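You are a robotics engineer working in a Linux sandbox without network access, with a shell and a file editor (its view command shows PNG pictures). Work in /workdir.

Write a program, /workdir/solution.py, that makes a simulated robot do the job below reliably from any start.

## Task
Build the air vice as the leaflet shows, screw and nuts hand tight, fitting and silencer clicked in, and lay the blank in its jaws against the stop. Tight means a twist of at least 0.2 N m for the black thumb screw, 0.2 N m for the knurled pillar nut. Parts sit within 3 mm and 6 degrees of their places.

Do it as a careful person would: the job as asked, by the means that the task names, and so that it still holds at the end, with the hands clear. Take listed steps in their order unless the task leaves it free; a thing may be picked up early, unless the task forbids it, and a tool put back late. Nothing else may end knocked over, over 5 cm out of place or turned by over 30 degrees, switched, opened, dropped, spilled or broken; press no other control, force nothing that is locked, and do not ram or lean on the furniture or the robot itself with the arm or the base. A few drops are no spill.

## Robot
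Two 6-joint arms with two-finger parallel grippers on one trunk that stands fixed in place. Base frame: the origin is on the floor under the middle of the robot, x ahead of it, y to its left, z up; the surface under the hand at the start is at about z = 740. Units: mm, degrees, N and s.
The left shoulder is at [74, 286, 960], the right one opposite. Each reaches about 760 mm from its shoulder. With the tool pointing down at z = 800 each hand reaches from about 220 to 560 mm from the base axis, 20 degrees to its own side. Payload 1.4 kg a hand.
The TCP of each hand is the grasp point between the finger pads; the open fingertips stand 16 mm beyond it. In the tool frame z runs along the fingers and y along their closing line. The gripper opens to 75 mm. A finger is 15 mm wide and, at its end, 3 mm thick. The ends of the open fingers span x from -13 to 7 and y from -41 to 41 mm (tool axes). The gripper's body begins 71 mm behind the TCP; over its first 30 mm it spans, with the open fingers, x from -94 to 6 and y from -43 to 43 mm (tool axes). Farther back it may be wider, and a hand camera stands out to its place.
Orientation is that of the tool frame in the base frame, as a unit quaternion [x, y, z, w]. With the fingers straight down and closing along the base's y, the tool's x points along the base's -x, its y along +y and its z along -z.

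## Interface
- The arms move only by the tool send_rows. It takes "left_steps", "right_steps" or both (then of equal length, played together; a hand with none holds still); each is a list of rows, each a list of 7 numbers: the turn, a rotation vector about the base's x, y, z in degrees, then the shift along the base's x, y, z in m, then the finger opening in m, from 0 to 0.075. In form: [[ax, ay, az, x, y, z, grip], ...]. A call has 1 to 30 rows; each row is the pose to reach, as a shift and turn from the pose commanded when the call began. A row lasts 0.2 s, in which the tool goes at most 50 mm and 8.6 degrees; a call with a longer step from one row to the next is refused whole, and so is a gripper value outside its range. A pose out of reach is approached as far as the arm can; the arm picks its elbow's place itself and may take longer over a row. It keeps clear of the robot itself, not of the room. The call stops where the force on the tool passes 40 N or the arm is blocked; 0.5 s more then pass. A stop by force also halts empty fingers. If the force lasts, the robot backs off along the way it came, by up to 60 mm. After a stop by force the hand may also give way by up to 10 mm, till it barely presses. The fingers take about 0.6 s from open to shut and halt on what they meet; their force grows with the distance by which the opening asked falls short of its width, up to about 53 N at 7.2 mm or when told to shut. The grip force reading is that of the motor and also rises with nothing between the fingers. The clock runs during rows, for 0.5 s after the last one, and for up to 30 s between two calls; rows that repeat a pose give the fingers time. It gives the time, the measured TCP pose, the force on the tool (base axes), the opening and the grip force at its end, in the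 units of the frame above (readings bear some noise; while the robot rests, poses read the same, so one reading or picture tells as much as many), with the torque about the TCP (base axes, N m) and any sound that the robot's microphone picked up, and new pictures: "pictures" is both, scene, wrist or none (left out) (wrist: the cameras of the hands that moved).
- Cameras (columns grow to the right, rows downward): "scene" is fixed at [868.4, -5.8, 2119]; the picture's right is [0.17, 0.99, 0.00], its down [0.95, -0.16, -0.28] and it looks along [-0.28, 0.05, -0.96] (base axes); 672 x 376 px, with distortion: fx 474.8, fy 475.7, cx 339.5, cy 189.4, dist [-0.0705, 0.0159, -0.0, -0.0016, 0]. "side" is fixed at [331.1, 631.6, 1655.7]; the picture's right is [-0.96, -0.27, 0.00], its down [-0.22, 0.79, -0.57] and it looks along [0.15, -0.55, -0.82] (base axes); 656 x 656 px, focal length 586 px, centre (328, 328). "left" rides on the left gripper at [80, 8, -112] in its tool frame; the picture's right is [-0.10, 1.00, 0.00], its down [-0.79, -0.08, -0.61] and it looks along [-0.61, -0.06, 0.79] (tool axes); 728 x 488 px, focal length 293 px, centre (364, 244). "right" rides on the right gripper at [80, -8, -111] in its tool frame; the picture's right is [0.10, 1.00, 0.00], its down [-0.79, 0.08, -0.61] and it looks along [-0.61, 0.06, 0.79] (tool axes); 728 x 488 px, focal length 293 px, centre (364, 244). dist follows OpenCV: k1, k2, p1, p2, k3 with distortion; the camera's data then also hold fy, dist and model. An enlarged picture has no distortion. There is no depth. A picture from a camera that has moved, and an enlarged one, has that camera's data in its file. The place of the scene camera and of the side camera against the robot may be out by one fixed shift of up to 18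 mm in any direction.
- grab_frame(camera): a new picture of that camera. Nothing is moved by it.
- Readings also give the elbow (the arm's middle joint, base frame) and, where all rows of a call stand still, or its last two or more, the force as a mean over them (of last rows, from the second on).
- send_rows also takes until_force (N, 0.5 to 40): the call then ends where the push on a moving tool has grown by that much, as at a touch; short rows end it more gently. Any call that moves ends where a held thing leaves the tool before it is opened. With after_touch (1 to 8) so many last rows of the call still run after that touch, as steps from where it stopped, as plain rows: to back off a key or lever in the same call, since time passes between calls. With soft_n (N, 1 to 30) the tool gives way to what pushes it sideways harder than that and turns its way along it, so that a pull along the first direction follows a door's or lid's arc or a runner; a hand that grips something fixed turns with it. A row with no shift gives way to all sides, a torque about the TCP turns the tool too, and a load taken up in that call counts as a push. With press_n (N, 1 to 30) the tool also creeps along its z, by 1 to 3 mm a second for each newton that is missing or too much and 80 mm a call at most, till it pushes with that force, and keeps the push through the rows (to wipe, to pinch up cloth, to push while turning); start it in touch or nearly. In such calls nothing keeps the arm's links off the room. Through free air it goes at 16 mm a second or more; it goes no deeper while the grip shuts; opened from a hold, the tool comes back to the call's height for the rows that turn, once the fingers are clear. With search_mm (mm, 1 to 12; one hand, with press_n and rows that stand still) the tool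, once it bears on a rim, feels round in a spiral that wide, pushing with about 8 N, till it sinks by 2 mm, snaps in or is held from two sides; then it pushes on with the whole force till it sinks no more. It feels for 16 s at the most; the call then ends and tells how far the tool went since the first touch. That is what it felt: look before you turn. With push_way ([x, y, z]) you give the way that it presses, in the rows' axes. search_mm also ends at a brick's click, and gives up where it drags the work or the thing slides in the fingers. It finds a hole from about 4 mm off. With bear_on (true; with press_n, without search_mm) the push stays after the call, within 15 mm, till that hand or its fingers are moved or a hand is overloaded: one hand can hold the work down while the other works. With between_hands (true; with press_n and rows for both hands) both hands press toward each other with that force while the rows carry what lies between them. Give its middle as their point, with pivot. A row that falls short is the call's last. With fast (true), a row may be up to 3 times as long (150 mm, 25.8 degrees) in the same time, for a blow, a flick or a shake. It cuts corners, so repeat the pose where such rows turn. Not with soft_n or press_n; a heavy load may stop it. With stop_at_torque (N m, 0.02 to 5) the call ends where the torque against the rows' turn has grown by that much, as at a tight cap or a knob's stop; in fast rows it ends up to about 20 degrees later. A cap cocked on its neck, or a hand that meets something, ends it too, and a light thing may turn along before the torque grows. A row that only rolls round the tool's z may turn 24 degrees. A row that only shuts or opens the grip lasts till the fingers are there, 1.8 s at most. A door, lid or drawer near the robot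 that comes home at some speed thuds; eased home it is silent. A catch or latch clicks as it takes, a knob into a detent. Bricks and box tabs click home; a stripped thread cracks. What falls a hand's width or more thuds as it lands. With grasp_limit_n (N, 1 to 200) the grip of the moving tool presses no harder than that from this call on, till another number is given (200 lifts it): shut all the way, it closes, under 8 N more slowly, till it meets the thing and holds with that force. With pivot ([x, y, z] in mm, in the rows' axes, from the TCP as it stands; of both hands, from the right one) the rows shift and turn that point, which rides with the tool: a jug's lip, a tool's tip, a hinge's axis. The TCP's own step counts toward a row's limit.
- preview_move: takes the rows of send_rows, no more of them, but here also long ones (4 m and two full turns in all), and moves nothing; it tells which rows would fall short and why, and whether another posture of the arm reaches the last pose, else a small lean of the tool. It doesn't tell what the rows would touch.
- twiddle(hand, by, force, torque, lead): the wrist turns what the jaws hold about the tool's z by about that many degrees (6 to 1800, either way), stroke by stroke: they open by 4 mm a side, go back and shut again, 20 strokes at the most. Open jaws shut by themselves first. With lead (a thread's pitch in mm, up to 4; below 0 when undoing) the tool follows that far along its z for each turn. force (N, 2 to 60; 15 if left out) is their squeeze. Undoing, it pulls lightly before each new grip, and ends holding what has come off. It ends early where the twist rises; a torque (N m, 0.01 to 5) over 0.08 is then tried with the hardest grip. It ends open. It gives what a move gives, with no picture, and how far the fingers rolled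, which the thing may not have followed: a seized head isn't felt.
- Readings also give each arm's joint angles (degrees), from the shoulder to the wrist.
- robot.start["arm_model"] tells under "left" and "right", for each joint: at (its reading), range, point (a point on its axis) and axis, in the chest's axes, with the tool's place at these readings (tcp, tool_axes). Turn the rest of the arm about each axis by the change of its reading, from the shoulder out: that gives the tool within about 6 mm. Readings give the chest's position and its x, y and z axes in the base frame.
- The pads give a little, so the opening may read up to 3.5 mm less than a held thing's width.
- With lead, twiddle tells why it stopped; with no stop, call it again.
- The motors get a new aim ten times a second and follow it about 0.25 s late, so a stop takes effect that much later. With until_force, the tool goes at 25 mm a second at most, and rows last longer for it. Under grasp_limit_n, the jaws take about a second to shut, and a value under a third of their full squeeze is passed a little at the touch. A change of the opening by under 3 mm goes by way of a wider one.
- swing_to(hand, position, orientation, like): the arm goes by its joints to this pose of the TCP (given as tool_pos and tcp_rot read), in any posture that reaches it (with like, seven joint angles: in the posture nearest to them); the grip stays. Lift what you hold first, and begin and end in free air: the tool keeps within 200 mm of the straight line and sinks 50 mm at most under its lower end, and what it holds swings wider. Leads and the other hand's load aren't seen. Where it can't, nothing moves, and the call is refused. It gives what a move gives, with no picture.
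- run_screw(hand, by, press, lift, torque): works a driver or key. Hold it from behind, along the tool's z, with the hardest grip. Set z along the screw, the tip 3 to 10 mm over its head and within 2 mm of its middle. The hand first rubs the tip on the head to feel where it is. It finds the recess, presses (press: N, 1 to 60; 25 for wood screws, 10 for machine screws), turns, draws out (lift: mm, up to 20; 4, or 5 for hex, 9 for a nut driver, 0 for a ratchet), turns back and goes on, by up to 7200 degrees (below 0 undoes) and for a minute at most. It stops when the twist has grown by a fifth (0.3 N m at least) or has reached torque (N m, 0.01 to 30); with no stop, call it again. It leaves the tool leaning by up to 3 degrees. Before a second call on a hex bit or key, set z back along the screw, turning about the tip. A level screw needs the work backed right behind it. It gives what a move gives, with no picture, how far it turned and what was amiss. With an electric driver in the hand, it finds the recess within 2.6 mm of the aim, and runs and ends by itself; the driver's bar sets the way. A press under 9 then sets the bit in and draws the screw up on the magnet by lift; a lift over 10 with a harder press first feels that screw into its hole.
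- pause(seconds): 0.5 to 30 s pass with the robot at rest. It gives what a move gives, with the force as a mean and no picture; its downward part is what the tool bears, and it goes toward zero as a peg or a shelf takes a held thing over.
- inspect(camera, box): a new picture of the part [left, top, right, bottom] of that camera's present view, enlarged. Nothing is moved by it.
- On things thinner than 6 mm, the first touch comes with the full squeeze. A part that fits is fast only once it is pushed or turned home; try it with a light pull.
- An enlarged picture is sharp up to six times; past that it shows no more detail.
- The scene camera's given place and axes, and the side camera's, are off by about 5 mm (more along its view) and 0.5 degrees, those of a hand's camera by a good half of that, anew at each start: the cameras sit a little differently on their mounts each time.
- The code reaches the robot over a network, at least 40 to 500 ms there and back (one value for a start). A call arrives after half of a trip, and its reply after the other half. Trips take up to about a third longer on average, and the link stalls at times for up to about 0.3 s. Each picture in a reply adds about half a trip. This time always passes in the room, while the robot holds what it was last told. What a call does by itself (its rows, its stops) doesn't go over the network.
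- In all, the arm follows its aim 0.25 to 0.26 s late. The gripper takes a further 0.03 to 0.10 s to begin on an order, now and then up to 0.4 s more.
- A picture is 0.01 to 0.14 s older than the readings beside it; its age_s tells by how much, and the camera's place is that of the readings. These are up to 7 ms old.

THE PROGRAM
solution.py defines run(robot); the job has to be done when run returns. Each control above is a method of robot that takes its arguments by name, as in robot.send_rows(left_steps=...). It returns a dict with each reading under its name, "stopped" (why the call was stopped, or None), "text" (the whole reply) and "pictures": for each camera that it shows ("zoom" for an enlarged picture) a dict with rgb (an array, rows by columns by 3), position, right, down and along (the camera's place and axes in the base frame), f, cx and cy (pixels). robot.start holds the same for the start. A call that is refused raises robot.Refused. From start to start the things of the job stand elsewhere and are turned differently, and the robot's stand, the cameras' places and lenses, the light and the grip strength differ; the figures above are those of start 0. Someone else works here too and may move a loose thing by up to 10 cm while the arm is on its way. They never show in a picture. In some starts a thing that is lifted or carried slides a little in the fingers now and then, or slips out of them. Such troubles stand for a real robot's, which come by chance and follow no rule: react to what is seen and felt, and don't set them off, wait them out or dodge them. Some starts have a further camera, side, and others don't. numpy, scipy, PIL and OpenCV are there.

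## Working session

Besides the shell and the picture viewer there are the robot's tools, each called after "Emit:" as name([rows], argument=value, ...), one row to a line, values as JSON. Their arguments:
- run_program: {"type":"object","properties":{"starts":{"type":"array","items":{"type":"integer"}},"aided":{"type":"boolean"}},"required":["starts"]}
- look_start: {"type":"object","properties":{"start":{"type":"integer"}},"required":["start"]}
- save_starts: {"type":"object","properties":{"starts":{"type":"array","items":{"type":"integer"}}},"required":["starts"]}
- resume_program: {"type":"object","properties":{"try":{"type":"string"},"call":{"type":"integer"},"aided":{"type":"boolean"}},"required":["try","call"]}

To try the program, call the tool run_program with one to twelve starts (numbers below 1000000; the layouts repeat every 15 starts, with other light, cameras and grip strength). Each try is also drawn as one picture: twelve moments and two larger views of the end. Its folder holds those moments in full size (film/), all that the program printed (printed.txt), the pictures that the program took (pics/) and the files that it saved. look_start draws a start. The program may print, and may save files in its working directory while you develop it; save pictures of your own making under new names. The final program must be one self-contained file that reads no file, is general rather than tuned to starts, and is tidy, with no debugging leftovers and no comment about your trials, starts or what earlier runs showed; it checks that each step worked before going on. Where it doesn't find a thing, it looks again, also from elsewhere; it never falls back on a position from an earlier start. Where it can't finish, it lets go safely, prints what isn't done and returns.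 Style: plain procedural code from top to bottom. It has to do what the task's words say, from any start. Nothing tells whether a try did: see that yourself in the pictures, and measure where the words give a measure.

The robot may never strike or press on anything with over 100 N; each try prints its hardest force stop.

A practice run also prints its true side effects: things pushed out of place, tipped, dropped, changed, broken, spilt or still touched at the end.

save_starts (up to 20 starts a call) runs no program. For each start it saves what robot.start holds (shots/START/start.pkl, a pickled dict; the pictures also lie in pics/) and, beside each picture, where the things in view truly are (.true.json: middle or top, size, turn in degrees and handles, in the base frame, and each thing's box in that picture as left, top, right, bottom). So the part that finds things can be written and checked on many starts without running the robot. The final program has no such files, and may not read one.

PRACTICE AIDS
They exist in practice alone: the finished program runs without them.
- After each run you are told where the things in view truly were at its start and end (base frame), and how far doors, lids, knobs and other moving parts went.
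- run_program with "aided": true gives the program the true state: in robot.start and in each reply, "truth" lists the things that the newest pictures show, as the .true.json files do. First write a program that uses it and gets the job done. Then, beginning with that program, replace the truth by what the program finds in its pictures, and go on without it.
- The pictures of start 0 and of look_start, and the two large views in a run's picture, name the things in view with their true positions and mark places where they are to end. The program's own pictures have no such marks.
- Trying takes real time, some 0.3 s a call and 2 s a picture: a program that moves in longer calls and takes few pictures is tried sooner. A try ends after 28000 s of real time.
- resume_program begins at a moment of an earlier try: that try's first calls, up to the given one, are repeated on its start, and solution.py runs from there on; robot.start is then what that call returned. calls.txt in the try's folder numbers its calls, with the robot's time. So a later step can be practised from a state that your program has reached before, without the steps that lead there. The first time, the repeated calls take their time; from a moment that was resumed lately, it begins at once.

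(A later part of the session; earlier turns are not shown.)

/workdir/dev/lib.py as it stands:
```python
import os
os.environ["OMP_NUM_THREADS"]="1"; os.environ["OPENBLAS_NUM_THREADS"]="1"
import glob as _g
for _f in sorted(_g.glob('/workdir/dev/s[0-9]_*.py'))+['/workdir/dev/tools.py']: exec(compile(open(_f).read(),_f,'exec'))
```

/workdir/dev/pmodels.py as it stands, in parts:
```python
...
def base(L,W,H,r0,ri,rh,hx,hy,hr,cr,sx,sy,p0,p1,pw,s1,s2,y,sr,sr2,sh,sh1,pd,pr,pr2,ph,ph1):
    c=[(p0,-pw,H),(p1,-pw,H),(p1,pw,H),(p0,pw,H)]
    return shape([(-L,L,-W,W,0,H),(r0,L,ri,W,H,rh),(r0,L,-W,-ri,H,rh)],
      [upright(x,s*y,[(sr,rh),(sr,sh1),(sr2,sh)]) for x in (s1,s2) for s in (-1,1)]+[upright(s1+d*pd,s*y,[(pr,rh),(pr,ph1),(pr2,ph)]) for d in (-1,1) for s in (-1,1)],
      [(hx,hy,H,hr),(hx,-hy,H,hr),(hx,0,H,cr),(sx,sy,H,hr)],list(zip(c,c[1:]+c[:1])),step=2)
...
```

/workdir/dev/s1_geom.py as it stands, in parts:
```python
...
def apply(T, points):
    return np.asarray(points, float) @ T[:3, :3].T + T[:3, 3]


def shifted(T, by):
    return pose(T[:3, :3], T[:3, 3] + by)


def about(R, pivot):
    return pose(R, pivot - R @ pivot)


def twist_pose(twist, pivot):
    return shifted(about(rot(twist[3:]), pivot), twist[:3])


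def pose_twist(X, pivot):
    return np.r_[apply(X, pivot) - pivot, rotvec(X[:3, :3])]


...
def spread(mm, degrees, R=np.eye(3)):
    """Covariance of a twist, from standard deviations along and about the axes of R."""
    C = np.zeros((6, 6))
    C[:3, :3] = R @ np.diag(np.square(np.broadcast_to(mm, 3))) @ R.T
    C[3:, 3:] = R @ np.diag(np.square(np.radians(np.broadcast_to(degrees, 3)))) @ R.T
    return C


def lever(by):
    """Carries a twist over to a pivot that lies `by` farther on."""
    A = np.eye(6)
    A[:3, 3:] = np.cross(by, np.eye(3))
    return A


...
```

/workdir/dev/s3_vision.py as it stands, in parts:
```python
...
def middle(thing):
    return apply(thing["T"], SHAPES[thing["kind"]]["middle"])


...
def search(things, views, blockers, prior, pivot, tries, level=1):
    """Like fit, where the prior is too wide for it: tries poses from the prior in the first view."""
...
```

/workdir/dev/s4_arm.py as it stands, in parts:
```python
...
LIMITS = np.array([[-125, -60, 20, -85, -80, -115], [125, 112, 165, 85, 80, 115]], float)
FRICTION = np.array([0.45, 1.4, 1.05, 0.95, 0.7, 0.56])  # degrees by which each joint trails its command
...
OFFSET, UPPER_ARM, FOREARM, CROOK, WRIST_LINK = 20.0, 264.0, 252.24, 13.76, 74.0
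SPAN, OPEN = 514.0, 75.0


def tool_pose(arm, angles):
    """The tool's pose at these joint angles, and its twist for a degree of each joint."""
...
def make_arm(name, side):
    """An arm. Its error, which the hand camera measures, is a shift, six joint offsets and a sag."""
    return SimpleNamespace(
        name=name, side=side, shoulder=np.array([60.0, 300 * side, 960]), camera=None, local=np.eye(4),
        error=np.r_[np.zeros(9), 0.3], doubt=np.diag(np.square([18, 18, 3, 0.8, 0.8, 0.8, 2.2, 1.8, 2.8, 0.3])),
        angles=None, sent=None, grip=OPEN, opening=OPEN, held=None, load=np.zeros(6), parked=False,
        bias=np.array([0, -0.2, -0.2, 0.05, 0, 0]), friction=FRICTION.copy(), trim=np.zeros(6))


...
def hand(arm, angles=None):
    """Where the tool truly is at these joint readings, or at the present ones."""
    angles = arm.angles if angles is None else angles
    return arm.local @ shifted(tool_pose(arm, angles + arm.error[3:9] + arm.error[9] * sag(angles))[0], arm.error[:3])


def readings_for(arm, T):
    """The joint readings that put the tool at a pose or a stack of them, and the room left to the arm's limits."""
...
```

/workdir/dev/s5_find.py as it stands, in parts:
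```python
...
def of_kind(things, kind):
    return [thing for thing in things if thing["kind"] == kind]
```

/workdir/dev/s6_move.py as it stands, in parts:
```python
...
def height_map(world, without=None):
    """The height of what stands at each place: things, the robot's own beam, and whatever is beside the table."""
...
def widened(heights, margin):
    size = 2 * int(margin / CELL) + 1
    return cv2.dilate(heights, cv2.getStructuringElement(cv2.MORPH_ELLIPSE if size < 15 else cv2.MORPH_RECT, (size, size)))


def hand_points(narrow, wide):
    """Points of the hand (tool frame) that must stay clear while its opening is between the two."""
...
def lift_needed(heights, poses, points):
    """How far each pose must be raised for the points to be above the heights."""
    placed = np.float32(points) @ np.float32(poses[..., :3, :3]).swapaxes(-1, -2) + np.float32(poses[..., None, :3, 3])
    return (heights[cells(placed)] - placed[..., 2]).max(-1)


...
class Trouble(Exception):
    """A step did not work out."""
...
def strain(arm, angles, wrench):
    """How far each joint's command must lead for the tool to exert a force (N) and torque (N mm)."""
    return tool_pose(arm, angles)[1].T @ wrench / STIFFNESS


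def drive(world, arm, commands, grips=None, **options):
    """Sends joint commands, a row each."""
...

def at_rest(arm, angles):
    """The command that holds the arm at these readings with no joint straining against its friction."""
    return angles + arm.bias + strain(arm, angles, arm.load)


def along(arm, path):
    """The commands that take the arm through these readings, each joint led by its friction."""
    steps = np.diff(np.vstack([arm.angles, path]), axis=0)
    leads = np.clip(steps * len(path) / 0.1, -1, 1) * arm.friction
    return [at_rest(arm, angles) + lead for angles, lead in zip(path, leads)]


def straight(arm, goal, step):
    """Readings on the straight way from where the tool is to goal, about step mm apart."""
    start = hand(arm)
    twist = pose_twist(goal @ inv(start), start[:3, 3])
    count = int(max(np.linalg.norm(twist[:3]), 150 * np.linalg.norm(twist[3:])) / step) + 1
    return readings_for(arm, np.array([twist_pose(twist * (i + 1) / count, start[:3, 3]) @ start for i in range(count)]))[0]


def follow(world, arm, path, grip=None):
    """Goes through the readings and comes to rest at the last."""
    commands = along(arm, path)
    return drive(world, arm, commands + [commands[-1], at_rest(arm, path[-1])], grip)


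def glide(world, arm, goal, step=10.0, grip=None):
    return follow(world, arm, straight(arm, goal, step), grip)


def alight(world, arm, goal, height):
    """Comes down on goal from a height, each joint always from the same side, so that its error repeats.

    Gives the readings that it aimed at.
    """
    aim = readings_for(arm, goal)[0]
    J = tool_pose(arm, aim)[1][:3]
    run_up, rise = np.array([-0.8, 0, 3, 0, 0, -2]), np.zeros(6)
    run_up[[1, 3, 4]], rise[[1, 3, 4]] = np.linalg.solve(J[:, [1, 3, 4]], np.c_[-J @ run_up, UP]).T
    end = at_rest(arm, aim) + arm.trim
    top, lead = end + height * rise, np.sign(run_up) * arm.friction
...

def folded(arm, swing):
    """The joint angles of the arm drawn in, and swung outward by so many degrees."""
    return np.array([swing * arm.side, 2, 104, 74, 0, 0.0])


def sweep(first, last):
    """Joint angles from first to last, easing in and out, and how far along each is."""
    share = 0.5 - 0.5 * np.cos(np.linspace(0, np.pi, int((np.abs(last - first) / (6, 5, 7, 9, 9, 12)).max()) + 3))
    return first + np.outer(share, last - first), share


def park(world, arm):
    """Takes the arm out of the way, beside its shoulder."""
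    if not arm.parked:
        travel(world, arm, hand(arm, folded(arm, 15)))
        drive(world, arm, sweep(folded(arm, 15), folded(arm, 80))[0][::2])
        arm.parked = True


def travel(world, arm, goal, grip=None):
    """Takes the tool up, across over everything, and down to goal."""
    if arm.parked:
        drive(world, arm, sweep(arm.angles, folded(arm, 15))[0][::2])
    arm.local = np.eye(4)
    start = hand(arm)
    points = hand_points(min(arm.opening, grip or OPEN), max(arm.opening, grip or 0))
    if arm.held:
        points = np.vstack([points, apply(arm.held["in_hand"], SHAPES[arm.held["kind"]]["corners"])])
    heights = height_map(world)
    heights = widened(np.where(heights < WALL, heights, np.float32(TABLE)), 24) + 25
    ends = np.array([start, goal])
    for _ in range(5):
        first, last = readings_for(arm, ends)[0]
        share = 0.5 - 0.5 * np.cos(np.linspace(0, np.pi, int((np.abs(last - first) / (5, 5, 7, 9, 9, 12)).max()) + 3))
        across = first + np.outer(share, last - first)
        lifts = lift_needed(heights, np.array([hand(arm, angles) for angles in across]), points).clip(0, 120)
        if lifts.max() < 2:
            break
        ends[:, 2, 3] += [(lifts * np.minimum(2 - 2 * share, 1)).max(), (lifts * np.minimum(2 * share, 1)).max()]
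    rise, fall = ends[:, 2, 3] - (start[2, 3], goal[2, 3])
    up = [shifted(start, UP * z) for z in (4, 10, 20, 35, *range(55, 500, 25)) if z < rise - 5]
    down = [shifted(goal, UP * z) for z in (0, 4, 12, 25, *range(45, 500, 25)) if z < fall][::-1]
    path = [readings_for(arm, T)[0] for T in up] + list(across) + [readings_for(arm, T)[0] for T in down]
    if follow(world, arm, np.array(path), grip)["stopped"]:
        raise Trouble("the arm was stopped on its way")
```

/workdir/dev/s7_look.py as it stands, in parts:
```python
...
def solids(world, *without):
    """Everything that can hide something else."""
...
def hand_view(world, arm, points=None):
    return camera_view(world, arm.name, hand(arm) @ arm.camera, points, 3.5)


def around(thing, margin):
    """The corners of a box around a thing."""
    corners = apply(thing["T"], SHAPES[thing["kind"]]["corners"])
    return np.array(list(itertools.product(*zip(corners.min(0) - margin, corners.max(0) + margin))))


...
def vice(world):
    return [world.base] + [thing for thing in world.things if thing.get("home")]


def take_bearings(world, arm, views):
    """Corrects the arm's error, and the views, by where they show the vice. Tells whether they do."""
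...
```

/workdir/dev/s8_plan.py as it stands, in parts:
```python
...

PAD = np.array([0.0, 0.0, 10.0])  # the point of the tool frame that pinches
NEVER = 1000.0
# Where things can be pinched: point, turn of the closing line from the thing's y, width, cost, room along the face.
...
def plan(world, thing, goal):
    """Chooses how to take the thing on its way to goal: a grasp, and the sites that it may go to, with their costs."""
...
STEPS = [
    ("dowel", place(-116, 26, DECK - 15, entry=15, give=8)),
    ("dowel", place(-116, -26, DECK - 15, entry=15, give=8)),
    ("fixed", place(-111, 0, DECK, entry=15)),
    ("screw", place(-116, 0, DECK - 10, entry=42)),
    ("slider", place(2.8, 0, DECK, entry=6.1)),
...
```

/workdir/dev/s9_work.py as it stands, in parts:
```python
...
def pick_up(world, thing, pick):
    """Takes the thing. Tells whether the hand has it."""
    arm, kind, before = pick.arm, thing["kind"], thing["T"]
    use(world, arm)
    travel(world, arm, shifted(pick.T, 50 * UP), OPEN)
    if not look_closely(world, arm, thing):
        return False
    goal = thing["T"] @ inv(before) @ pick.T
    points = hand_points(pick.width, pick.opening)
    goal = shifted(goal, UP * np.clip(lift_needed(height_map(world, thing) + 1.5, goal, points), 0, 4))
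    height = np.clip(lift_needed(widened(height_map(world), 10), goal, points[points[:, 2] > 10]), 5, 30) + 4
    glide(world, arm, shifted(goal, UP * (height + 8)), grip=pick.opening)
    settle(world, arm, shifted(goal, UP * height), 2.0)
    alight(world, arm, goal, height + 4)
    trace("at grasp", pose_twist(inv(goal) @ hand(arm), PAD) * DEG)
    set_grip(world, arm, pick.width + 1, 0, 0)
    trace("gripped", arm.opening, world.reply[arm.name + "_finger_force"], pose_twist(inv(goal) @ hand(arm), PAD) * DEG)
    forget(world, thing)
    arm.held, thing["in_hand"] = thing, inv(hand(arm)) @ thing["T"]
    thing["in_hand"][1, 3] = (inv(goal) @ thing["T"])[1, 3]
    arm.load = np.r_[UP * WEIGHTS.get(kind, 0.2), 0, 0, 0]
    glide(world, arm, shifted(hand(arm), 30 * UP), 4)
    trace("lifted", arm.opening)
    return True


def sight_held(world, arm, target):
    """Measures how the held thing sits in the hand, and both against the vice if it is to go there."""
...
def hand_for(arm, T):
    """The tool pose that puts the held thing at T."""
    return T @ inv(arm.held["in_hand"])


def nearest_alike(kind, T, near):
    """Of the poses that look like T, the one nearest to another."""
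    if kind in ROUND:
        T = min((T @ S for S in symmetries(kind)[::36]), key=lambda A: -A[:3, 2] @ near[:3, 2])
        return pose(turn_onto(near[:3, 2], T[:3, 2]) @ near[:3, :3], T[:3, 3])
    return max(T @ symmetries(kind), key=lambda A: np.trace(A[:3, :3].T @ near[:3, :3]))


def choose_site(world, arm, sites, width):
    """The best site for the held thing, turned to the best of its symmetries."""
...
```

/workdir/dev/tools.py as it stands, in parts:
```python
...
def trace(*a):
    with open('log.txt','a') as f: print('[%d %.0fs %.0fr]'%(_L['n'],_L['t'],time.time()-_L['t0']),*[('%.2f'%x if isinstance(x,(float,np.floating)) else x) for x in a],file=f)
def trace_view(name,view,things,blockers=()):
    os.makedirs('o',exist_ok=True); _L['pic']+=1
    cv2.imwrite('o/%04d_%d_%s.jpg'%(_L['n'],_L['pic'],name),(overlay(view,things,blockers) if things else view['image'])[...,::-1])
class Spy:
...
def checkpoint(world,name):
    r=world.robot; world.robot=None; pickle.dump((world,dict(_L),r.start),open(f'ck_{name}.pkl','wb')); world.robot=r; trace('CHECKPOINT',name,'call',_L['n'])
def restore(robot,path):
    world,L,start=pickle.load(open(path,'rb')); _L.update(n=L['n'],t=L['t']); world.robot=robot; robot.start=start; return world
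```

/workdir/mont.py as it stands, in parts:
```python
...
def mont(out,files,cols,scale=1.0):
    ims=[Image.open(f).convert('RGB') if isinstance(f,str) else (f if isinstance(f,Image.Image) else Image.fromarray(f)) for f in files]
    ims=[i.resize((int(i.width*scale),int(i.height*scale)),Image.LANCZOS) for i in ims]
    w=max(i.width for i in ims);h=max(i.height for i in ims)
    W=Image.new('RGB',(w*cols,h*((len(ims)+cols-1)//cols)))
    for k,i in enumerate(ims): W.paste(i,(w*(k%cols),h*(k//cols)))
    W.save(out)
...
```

```bash
cd /workdir/dev
python3 - <<'E'
s=open('s6_move.py').read()
a=s.index('def at_rest('); b=s.index('def folded(')
s=s[:a]+'''def at_rest(arm, angles):
    """The command that holds the arm at these readings with no joint straining against its friction."""
    return angles + arm.trim + strain(arm, angles, arm.load)


def along(arm, path, push=0.0):
    """The commands that take the arm through these readings, each joint led by its friction, pushing down (N)."""
    steps = np.diff(np.vstack([arm.angles, path]), axis=0)
    leads = np.clip(steps * len(path) / 0.1, -1, 1) * FRICTION
    return [at_rest(arm, angles) + lead + strain(arm, angles, np.r_[-push * UP, 0, 0, 0]) for angles, lead in zip(path, leads)]


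def straight(arm, goal, step):
    """Readings on the straight way from where the tool is to goal, about step mm apart."""
    start = hand(arm)
    twist = pose_twist(goal @ inv(start), start[:3, 3])
    count = int(max(np.linalg.norm(twist[:3]), 150 * np.linalg.norm(twist[3:])) / step) + 1
    return readings_for(arm, np.array([twist_pose(twist * (i + 1) / count, start[:3, 3]) @ start for i in range(count)]))[0]


def glide(world, arm, goal, step=10.0, grip=None):
    """Goes straight to goal, to within a few mm."""
    path = straight(arm, goal, step)
    commands = along(arm, path)
    return drive(world, arm, commands + [commands[-1], at_rest(arm, path[-1])], grip)


def alight(world, arm, goal, height=10.0, way=(), grip=None, free=True):
    """Comes down on goal from a height, after the readings of way.

    All joints ease in together from the same side each time, so that their error repeats. Where
    goal is in free air, that error is trimmed out for the next move.
    """
    aim, top = readings_for(arm, np.array([goal, shifted(goal, UP * height)]))[0]
    tip = goal[:3, :3] @ (arm.held["in_hand"][:3, 3] if arm.held else PAD)
    J = (lever(tip) @ tool_pose(arm, aim)[1])[:3]
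    run_up = np.array([-0.6, 0, 2.5 + height / 15, 0, 0, -1.5])
    run_up[[1, 3, 4]] = np.linalg.solve(J[:, [1, 3, 4]], -J @ run_up)
    top = np.clip(top + run_up, *LIMITS)
    commands = along(arm, [*way, top])
    shares = np.linspace(1, 0, int(7 + height / 8))[1:] ** 2
    ramp = [at_rest(arm, aim + share * (top - aim)) - np.sign(top - aim) * FRICTION for share in shares]
    if drive(world, arm, commands + commands[-1:] + ramp + ramp[-1:] + [at_rest(arm, aim)], grip)["stopped"]:
        raise Trouble("the arm was stopped on its way")
    if free:
        arm.trim = np.clip(arm.trim + 0.85 * (aim - arm.angles), -5, 5)
    trace("alight", (hand(arm) - goal)[:3, 3].round(1), arm.trim.round(1), "J3 %d" % aim[2])


'''+s[b:]
a=s.index('    rise, fall = ends')
s=s[:a]+'''    rise, fall = ends[:, 2, 3] - (start[2, 3], goal[2, 3])
    up = [shifted(start, UP * z) for z in (4, 10, 20, 35, *range(55, 500, 25)) if z < rise - 5]
    down = [shifted(goal, UP * z) for z in range(25, 500, 25) if z < fall][::-1]
    way = [readings_for(arm, T)[0] for T in up] + list(across) + [readings_for(arm, T)[0] for T in down]
    return way


def travel(world, arm, goal, grip=None):
    alight(world, arm, goal, 10, way_to(world, arm, goal, grip), grip)


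def park(world, arm):
    """Takes the arm out of the way, beside its shoulder."""
    if not arm.parked:
        way = way_to(world, arm, hand(arm, folded(arm, 15)))
        drive(world, arm, along(arm, way + list(sweep(way[-1], folded(arm, 80))[0])))
        arm.parked = True
'''
a=s.index('def park('); b=s.index('    arm.local = np.eye(4)\n    start = hand(arm)')
s=s[:a]+'''def way_to(world, arm, goal, grip=None):
    """Readings that take the tool up, across over everything, and down to just above goal."""
    if arm.parked:
        drive(world, arm, sweep(arm.angles, folded(arm, 15))[0][::2])
'''+s[b:]
s=s.replace("ends = np.array([start, goal])","ends = np.array([start, shifted(goal, UP * 12)])")
s=s.replace('''        share = 0.5 - 0.5 * np.cos(np.linspace(0, np.pi, int((np.abs(last - first) / (5, 5, 7, 9, 9, 12)).max()) + 3))
        across = first + np.outer(share, last - first)
''','''        across, share = sweep(first, last)
''')
open('s6_move.py','w').write(s)
s=open('s4_arm.py').read()
s=s.replace("""parked=False,
        bias=np.array([0, -0.2, -0.2, 0.05, 0, 0]), friction=FRICTION.copy(), trim=np.zeros(6))""","""trim=np.zeros(6), parked=False)""")
s=s.replace("SPAN, OPEN = 514.0, 75.0","SPAN, OPEN = 514.0, 75.0\nPAD = np.array([0.0, 0.0, 10.0])  # the point of the tool frame that pinches\nFLEX = 0.45  # mm that the arm bends, unseen by its motors, for each newton of push")
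open('s4_arm.py','w').write(s)
s=open('s8_plan.py').read()
s=s.replace("PAD = np.array([0.0, 0.0, 10.0])  # the point of the tool frame that pinches\n","")
s=s.replace("DECK - 15, entry=15","DECK - 13.6, entry=13.6").replace("DECK, entry=15","DECK, entry=16.4")
open('s8_plan.py','w').write(s)
s=open('s9_work.py').read()
a=s.index('    height = np.clip(lift_needed(widened'); b=s.index('    trace("at grasp"')
s=s[:a]+'''    height = np.clip(lift_needed(widened(height_map(world), 12), goal, points[points[:, 2] > 10]), 5, 35) + 6
    alight(world, arm, goal, height, straight(arm, shifted(goal, UP * (height + 5)), 15), pick.opening)
'''+s[b:]
s+='''

def height_over(world, arm, goal):
    """How far the tool truly is above goal."""
    return (hand(arm) - goal)[2, 3] + FLEX * max(world.reply[arm.name + "_force"][2], 0)


def bear_down(world, arm, goal, push, rock=0.0):
    """Goes down toward goal with a push (N), rocking the held thing by some degrees."""
    drop, foot = (hand(arm) - goal)[2, 3], apply(goal, arm.held["in_hand"][:3, 3] if arm.held else PAD)
    shares = np.linspace(0, 1, 15 if rock else int(abs(drop) / 3) + 3)[1:]
    swings = np.radians(rock) * np.sin(np.pi * shares) * np.array([np.cos(12 * shares), np.sin(12 * shares), 0 * shares])
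    poses = [shifted(about(rot(swing), foot) @ goal, UP * drop * (1 - share) ** 2) for share, swing in zip(shares, swings.T)]
    path = readings_for(arm, np.array(poses))[0]
    end = at_rest(arm, path[-1]) + strain(arm, path[-1], np.r_[-push * UP, 0, 0, 0])
    drive(world, arm, along(arm, path, push) + [end])
    trace("  bear", push, rock, (hand(arm) - goal)[:3, 3].round(1), world.reply[arm.name + "_force"])


def lower(world, arm, goal, entry):
    """Lowers the held thing from the mouth of its seat, `entry` above goal. Gives how far above goal it ends."""
    height, stalls = height_over(world, arm, goal), 0
    while height > 1 and stalls < (1 if height > entry - 1 else 3):
        stride = 5 if height > entry - 3 or stalls else 14
        bear_down(world, arm, shifted(goal, UP * max(height - stride, -1)), 1 + 2 * stalls, 1.5 * stalls)
        before, height = height, height_over(world, arm, goal)
        stalls = 0 if height < before - 1.2 else stalls + 1
        trace("  height", height, "of", entry)
    return height


def let_go(world, arm, opening):
    """Takes the strain off the held thing, opens the fingers and draws the hand up."""
    thing, T = arm.held, hand(arm)
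    T = shifted(T, UP * height_over(world, arm, T))
    arm.held, arm.load, thing["T"] = None, np.zeros(6), T @ thing["in_hand"]
    world.things.append(thing)
    drive(world, arm, [at_rest(arm, readings_for(arm, T)[0])] * 4, np.array([0, 0, opening, opening]))
    glide(world, arm, shifted(T, UP * 40), 6)


def put_down(world, arm, target, width):
    """Sets the held thing in its site and lets go. Tells whether it went in."""
    thing = arm.held
    for attempt in range(12):
        hover = shifted(hand_for(arm, target.T), UP * (target.entry + 10))
        if attempt == 0:
            travel(world, arm, hover)
        elif attempt % 3 == 0:
            alight(world, arm, hover, 10, straight(arm, hover, 6))
        if attempt % 3 == 0:
            sight_held(world, arm, target)
            target.T = nearest_alike(thing["kind"], target.T, thing["T"])
        goal = hand_for(arm, target.T)
        early = max(lift_needed(widened(height_map(world), 2) + 1.5, goal, hand_points(width, width + 2 * target.gap)), 0)
        aside = rz(137.5 * attempt)[:, 0] * 0.6 * np.sqrt(attempt)
        alight(world, arm, shifted(goal, aside + UP * max(target.entry - 1.5, early - 1.5)), free=False)
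        trace("peck", attempt, (hand(arm) @ thing["in_hand"] - target.T)[:3, 3], "early", early)
        if not target.entry or lower(world, arm, shifted(goal, aside + UP * early), target.entry - early) < min(2.5, target.entry - early - 3):
            let_go(world, arm, min(width + 2 * target.gap, OPEN))
            thing["T"] = target.T
            return True
    return False
'''
open('s9_work.py','w').write(s)
E
cat > ../solution.py <<'E'
import sys
sys.path.insert(0,'/workdir/dev')
from lib import *
def run(robot):
    world=restore(Spy(robot),'/workdir/runs/013_start12/ck_wake.pkl'); world.grasps={}
    for a in world.arms: a.trim=np.zeros(6)
    for k in (0,1,2):
        kind,s=STEPS[k]; goal=SimpleNamespace(**dict(vars(s),T=world.base['T']@s.T))
        th=[t for t in of_kind(world.things,kind) if not t.get('home')][0]
        for i in range(3):
            pick,sites=plan(world,th,goal); arm=pick.arm
            if not pick_up(world,th,pick): return
            t=choose_site(world,arm,sites,pick.width); trace('site',t.final,t.cost,t.T[:3,3],t.gap)
            if not put_down(world,arm,t,pick.width): return
            if t.final: break
        th['home']=True
        v=hand_view(world,arm,around(th,15)); take_bearings(world,arm,[hand_view(world,arm),v]); r=search([th],[v],solids(world,th),spread((1,1,4),1),middle(th),4); th['T']=r['X']@th['T']; trace('depth',r['support'],(inv(world.base['T'])@th['T'])[:3,3]); trace_view('in',v,vice(world))
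    checkpoint(world,'fixed')
E
```

```text
(no output)
```

Emit:
resume_program(try="013_start12", call=38)

```text
start 12: the program ran to its end; ended at 193 s after 45 calls; force stops 0; side effects: none; picture: runs/021_start12/film.png
truly, at the start (base frame, mm): short dowel pin middle [400.0, 61.0, 755.0], turned 158.0 degrees; short dowel pin middle [488.0, 35.0, 755.0], turned -15.0 degrees; fixed jaw middle [467.0, 218.0, 756.0], turned 143.0 degrees; sliding jaw middle [564.0, 458.0, 756.0], turned -68.0 degrees; keeper strip middle [432.0, 430.0, 745.0], turned -67.0 degrees; stepped soft jaw middle [541.0, 317.0, 760.0], turned -1.0 degrees; keeper strip middle [746.0, 103.0, 745.0], turned -14.0 degrees; stepped soft jaw middle [688.0, 296.0, 760.0], turned -150.0 degrees; air cylinder middle [638.0, -175.0, 761.0], turned -77.0 degrees; rod guard middle [753.0, -144.0, 758.0], turned 176.0 degrees; orange tipped stop pin middle [457.0, -183.0, 777.0], turned -90.0 degrees; trial blank middle [620.0, -344.0, 750.0], turned -146.0 degrees; black thumb screw middle [508.0, -393.0, 773.0], turned 143.0 degrees; knurled pillar nut middle [490.0, -36.0, 758.0], turned 152.0 degrees; knurled pillar nut middle [513.0, -147.0, 774.0], turned -90.0 degrees; knurled pillar nut middle [492.0, -193.0, 774.0], turned -171.0 degrees
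truly, at the end (base frame, mm): short dowel pin middle [611.0, 216.0, 763.0], turned 128.0 degrees; short dowel pin middle [476.0, 41.0, 745.0], turned 66.0 degrees; fixed jaw middle [447.0, 47.0, 762.0], turned 142.0 degrees; sliding jaw middle [564.0, 458.0, 756.0], turned -68.0 degrees; keeper strip middle [432.0, 430.0, 745.0], turned -67.0 degrees; stepped soft jaw middle [541.0, 317.0, 760.0], turned -1.0 degrees; keeper strip middle [746.0, 103.0, 745.0], turned -14.0 degrees; stepped soft jaw middle [688.0, 296.0, 760.0], turned -150.0 degrees; air cylinder middle [638.0, -175.0, 761.0], turned -77.0 degrees; rod guard middle [753.0, -144.0, 758.0], turned 176.0 degrees; orange tipped stop pin middle [457.0, -183.0, 777.0], turned -90.0 degrees; trial blank middle [620.0, -344.0, 750.0], turned -146.0 degrees; black thumb screw middle [508.0, -393.0, 773.0], turned 143.0 degrees; knurled pillar nut middle [490.0, -36.0, 758.0], turned 152.0 degrees; knurled pillar nut middle [513.0, -147.0, 774.0], turned -90.0 degrees; knurled pillar nut middle [492.0, -193.0, 774.0], turned -171.0 degrees
```

```bash
cd /workdir; dev/L
```

```text
021_start12
[38 89s 1r] plan dowel left pick 0.09 direct 0.19 0.19 via 1000.00 tilt 24.91 J3 113.27
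[39 95s 5r] alight [-1.4 0.5 -1.5] [0. -0.1 -0.1 -0.1 -0. 0.1] J3 109
[40 95s 6r] closely dowel 0.90 157 [0.34 -1.95 1.58 -0.15 0.8 0.05]
[41 99s 9r] alight [1. -0.4 1.7] [0. 0. 0. -0.2 0. 0.1] J3 111
[41 99s 9r] at grasp [-1.62 -0.46 -1.1 0.06 -0.17 -0.07]
[42 101s 10r] gripped 8.20 59.20 [-1.45 -0.65 -1.18 0.06 -0.18 -0.02]
[43 104s 13r] lifted 8.20
[43 104s 13r] site True 0.19 [617.52 222.92 748. ] 9
[44 109s 20r] alight [0.3 -1. 2. ] [0.1 0.1 0.2 -0.4 0.1 0.1] J3 60
[46 109s 22r] bearings left 0.92 1065 [0.97 -1.05 1.38 -0.18 -0.17 0.07] [16.41 0.53 0.4 -0.29 0.11 0.01 2.75 -2.46 4.08 0.11]
[47 109s 23r] held dowel 0.94 103 [0.46 -0.05 0. -0.04 0.25 0.02]
[48 113s 26r] alight [0.9 -0.1 0.3] [0.1 0.1 0.2 -0.4 0.1 0.1] J3 62
[48 113s 26r] peck 0 [0.88 -0.17 12.42] early 0
[49 114s 27r] bear 1 0.00 [-0.3 0.8 -3.6] [-2.1, 0.0, 0.7]
[49 114s 27r] height 4.46 of 13.60
[50 116s 29r] bear 1 0.00 [-0.3 -0.2 -0.4] [-5.5, -0.6, 1.1]
[50 116s 29r] height -0.95 of 13.60
[54 120s 34r] bearings left 0.89 1150 [0.12 -0.45 0.06 -0.2 0.06 0.06] [16.59 0.77 0.27 -0.32 0.09 0.02 2.76 -2.44 4.03 0.12]
[54 120s 34r] depth 0.85 [-115.43 27.23 6.96]
[54 120s 36r] plan dowel left pick 0.00 direct 0.00 0.00 via 1000.00 tilt 0.04 J3 63.59
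[55 128s 40r] alight [-0.1 0.3 -0.9] [0.1 -0.1 0.5 -0.6 0.1 -0. ] J3 58
[56 128s 41r] closely dowel 0.75 132 [-1.45 -0.94 -0.12 -0.49 0.23 0. ]
[57 132s 44r] alight [0.3 -0.3 2.3] [0.1 0.3 0.1 -0.4 0. 0.1] J3 63
[57 132s 44r] at grasp [0.23 -0.49 -2.3 0.33 0.14 -0.14]
[58 134s 45r] gripped 0.00 41.00 [0.01 -0.51 -2.3 0.32 0.14 -0.16]
[59 136s 46r] lifted 0.00
[59 136s 46r] site True 0.00 [565.52 222.99 748. ] 9
[61 144s 52r] alight [0.5 0.2 -0.4] [0. 0.4 -0.1 -0. -0.1 0. ] J3 62
[63 144s 54r] bearings left 0.90 785 [1.03 -1.16 1.09 -0.09 -0.21 -0.03] [16.9 0.58 -1.01 -0.32 -0.35 -0.35 2.88 -2.44 4.04 0.31]
[64 144s 54r] held dowel 0.47 84 [3.64 -0.3 4.18 3.28 1.67 -0.07]
[65 148s 57r] alight [-0.4 0.5 -0.5] [0. 0.4 -0.1 -0. -0.1 0. ] J3 69
[65 148s 57r] peck 0 [-0.47 0.56 11.64] early 0
[66 150s 57r] bear 1 0.00 [-3.3 0.5 -4.8] [-7.7, 2.2, 0.8]
[66 150s 57r] height 2.25 of 13.60
[67 151s 58r] bear 1 0.00 [-4.8 0.6 -5. ] [-7.3, 2.1, 0.4]
[67 151s 58r] height -5.86 of 13.60
[71 155s 63r] bearings left 0.80 950 [0.51 1.05 0.16 -0.01 -0.04 0.16] [16.93 0.64 -1.15 -0.31 -0.4 -0.43 2.9 -2.44 4.03 0.34]
[71 155s 63r] depth 0.59 [-119.48 -24.55 1.97]
[71 155s 65r] plan fixed left pick 0.00 direct 2000.00 0.12 via 4.18 tilt 0.13 J3 89.05
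[72 164s 70r] alight [-0.6 0.6 -1.4] [0. 0.2 -0. -0.1 0.1 -0. ] J3 85
[73 164s 71r] closely fixed 0.95 346 [-1.5 0.97 -1.01 -0.01 0.03 0. ]
[74 168s 73r] alight [2.2 -0.4 -0.2] [-0. 0.2 -0.1 0.4 -0.1 -0.1] J3 89
[74 168s 73r] at grasp [-1.02 -2.05 0.21 0.54 -0.18 0.03]
[75 170s 75r] gripped 37.60 59.90 [0.16 -0.74 0.39 0.16 -0.03 0.1 ]
[76 172s 77r] lifted 37.60
[76 172s 77r] site False 4.18 [460. 50. 740.] 9
[77 177s 83r] alight [-0.3 -1.3 3.7] [0. 0.5 0.1 -0. -0.3 -0. ] J3 72
[78 177s 84r] held fixed 0.89 371 [0.57 -0.95 0.06 -0.06 0.15 0.35]
[79 180s 88r] alight [0.6 -2.7 11.1] [0. 0.5 0.1 -0. -0.3 -0. ] J3 74
[79 180s 88r] peck 0 [0.72 -3.05 9.6 ] early 0
[81 185s 93r] plan fixed left pick 0.06 direct 0.12 0.12 via 1000.00 tilt 20.00 J3 72.98
[82 192s 97r] alight [-0.6 2.2 -3.6] [0. 0.1 0.2 -0.2 0.1 0.1] J3 68
[83 192s 98r] closely fixed 0.28 343 [-4.86 -2.22 2.25 -0.5 -0.34 1.39]
```

```bash
cd /workdir; cp solution.py /tmp/sol_a.py; sed -n 1,3p runs/021_start12/calls.txt | cut -c1-200;  sed -n 54,60p runs/021_start12/calls.txt | cut -c1-200; cat > solution.py <<'E'
import sys
sys.path.insert(0,'/workdir/dev')
from lib import *
def run(robot):
    a=robot.grab_frame(camera='left')['pictures']['left']['rgb']
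    mont('/workdir/v/m.png',[a,glob.glob('/workdir/runs/021_start12/o/0056*')[0]],2)
E
```

```text
1 1.6 s swing_to
2 3.0 s swing_to
3 3.2 s grab_frame
54 120.8 s grab_frame
55 128.2 s send_rows
56 128.4 s inspect
57 132.1 s send_rows
58 133.6 s send_rows
59 136.2 s send_rows
60 143.0 s send_rows
```

Emit:
resume_program(try="021_start12", call=57)

```text
start 12: the program ran to its end; ended at 132 s after 1 calls; force stops 0; side effects: none; picture: runs/022_start12/film.png
truly, at the start (base frame, mm): short dowel pin middle [400.0, 61.0, 755.0], turned 158.0 degrees; short dowel pin middle [488.0, 35.0, 755.0], turned -15.0 degrees; fixed jaw middle [467.0, 218.0, 756.0], turned 143.0 degrees; sliding jaw middle [564.0, 458.0, 756.0], turned -68.0 degrees; keeper strip middle [432.0, 430.0, 745.0], turned -67.0 degrees; stepped soft jaw middle [541.0, 317.0, 760.0], turned -1.0 degrees; keeper strip middle [746.0, 103.0, 745.0], turned -14.0 degrees; stepped soft jaw middle [688.0, 296.0, 760.0], turned -150.0 degrees; air cylinder middle [638.0, -175.0, 761.0], turned -77.0 degrees; rod guard middle [753.0, -144.0, 758.0], turned 176.0 degrees; orange tipped stop pin middle [457.0, -183.0, 777.0], turned -90.0 degrees; trial blank middle [620.0, -344.0, 750.0], turned -146.0 degrees; black thumb screw middle [508.0, -393.0, 773.0], turned 143.0 degrees; knurled pillar nut middle [490.0, -36.0, 758.0], turned 152.0 degrees; knurled pillar nut middle [513.0, -147.0, 774.0], turned -90.0 degrees; knurled pillar nut middle [492.0, -193.0, 774.0], turned -171.0 degrees
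truly, at the end (base frame, mm): short dowel pin middle [611.0, 216.0, 763.0], turned 128.0 degrees; short dowel pin middle [475.0, 41.0, 745.0], turned 65.0 degrees; fixed jaw middle [467.0, 218.0, 756.0], turned 143.0 degrees; sliding jaw middle [564.0, 458.0, 756.0], turned -68.0 degrees; keeper strip middle [432.0, 430.0, 745.0], turned -67.0 degrees; stepped soft jaw middle [541.0, 317.0, 760.0], turned -1.0 degrees; keeper strip middle [746.0, 103.0, 745.0], turned -14.0 degrees; stepped soft jaw middle [688.0, 296.0, 760.0], turned -150.0 degrees; air cylinder middle [638.0, -175.0, 761.0], turned -77.0 degrees; rod guard middle [753.0, -144.0, 758.0], turned 176.0 degrees; orange tipped stop pin middle [457.0, -183.0, 777.0], turned -90.0 degrees; trial blank middle [620.0, -344.0, 750.0], turned -146.0 degrees; black thumb screw middle [508.0, -393.0, 773.0], turned 143.0 degrees; knurled pillar nut middle [490.0, -36.0, 758.0], turned 152.0 degrees; knurled pillar nut middle [513.0, -147.0, 774.0], turned -90.0 degrees; knurled pillar nut middle [492.0, -193.0, 774.0], turned -171.0 degrees
```

View /workdir/v/m.png

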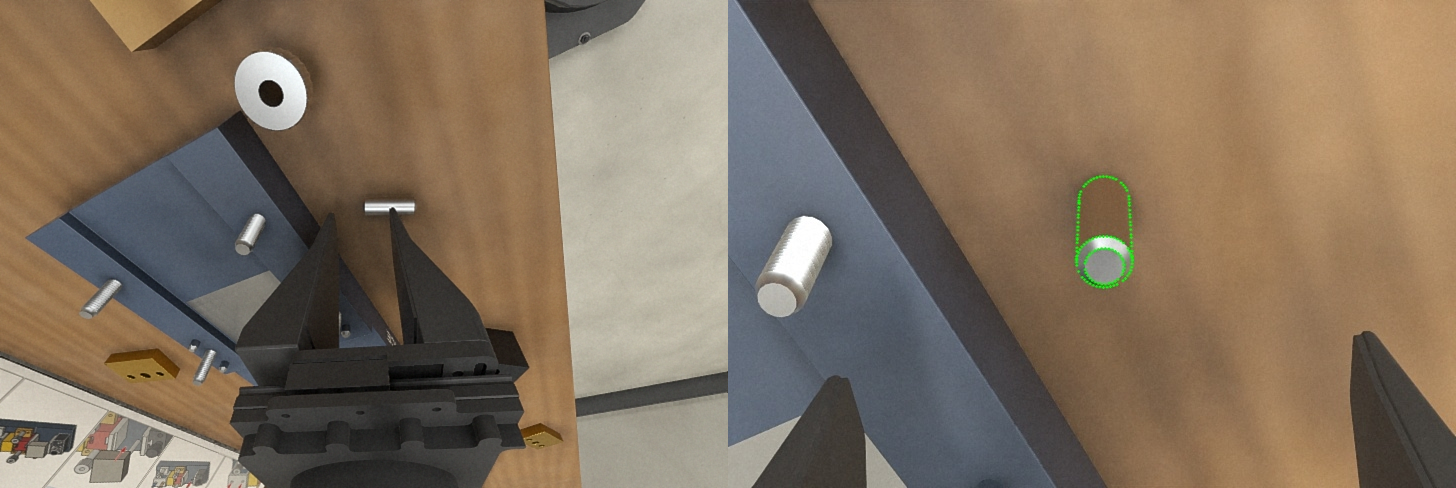

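```bash
cd /workdir/dev && python3 - <<'E'
s=open('s6_move.py').read()
s=s.replace('''    top = np.clip(top + run_up, *LIMITS)
    commands = along(arm, [*way, top])
''','''    path = [*way, *np.clip(top + np.outer((0, 0.3, 0.7, 1), run_up), *LIMITS)]
    commands, top = along(arm, path), path[-1]
''')
s=s.replace("2.5 + height / 15","2.5 + height / 40")
open('s6_move.py','w').write(s)
s=open('s9_work.py').read()
s=s.replace("5, 35) + 6","5, 35) + 12").replace("straight(arm, shifted(goal, UP * (height + 5)), 15), pick","straight(arm, shifted(goal, UP * height), 12)[:-1], pick")
s=s.replace('''    trace("lifted", arm.opening)
    return True''','''    trace("lifted", arm.opening)
    return arm.opening > pick.width - 4''')
open('s9_work.py','w').write(s)
E
sed -i 's/for k in (0,1,2)/for k in (0,1,2,3)/; s/        th\[.home.\]=True/        th["home"]=True; checkpoint(world,"s%d"%k)/' /tmp/sol_a.py; cp /tmp/sol_a.py ../solution.py
```

```text
(no output)
```

Emit:
resume_program(try="013_start12", call=38)

```text
start 12: the program ran to its end; ended at 514 s after 167 calls; force stops 0; side effects: vice screw is still touched; picture: runs/023_start12/film.png
truly, at the start (base frame, mm): short dowel pin middle [400.0, 61.0, 755.0], turned 158.0 degrees; short dowel pin middle [488.0, 35.0, 755.0], turned -15.0 degrees; fixed jaw middle [467.0, 218.0, 756.0], turned 143.0 degrees; sliding jaw middle [564.0, 458.0, 756.0], turned -68.0 degrees; keeper strip middle [432.0, 430.0, 745.0], turned -67.0 degrees; stepped soft jaw middle [541.0, 317.0, 760.0], turned -1.0 degrees; keeper strip middle [746.0, 103.0, 745.0], turned -14.0 degrees; stepped soft jaw middle [688.0, 296.0, 760.0], turned -150.0 degrees; air cylinder middle [638.0, -175.0, 761.0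], turned -77.0 degrees; rod guard middle [753.0, -144.0, 758.0], turned 176.0 degrees; orange tipped stop pin middle [457.0, -183.0, 777.0], turned -90.0 degrees; trial blank middle [620.0, -344.0, 750.0], turned -146.0 degrees; black thumb screw middle [508.0, -393.0, 773.0], turned 143.0 degrees; knurled pillar nut middle [490.0, -36.0, 758.0], turned 152.0 degrees; knurled pillar nut middle [513.0, -147.0, 774.0], turned -90.0 degrees; knurled pillar nut middle [492.0, -193.0, 774.0], turned -171.0 degrees
truly, at the end (base frame, mm): short dowel pin middle [609.0, 217.0, 763.0], turned 125.0 degrees; short dowel pin middle [557.0, 216.0, 763.0], turned 156.0 degrees; fixed jaw middle [583.0, 211.0, 778.0], turned -89.0 degrees; sliding jaw middle [564.0, 458.0, 756.0], turned -68.0 degrees; keeper strip middle [432.0, 430.0, 745.0], turned -67.0 degrees; stepped soft jaw middle [541.0, 317.0, 760.0], turned -1.0 degrees; keeper strip middle [746.0, 103.0, 745.0], turned -14.0 degrees; stepped soft jaw middle [688.0, 296.0, 760.0], turned -150.0 degrees; air cylinder middle [638.0, -175.0, 761.0], turned -77.0 degrees; rod guard middle [753.0, -144.0, 758.0], turned 176.0 degrees; orange tipped stop pin middle [457.0, -183.0, 777.0], turned -90.0 degrees; trial blank middle [620.0, -344.0, 750.0], turned -146.0 degrees; black thumb screw middle [583.0, 221.0, 827.0], turned 164.0 degrees; knurled pillar nut middle [490.0, -36.0, 758.0], turned 152.0 degrees; knurled pillar nut middle [513.0, -147.0, 774.0], turned -90.0 degrees; knurled pillar nut middle [492.0, -193.0, 774.0], turned -171.0 degrees
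```

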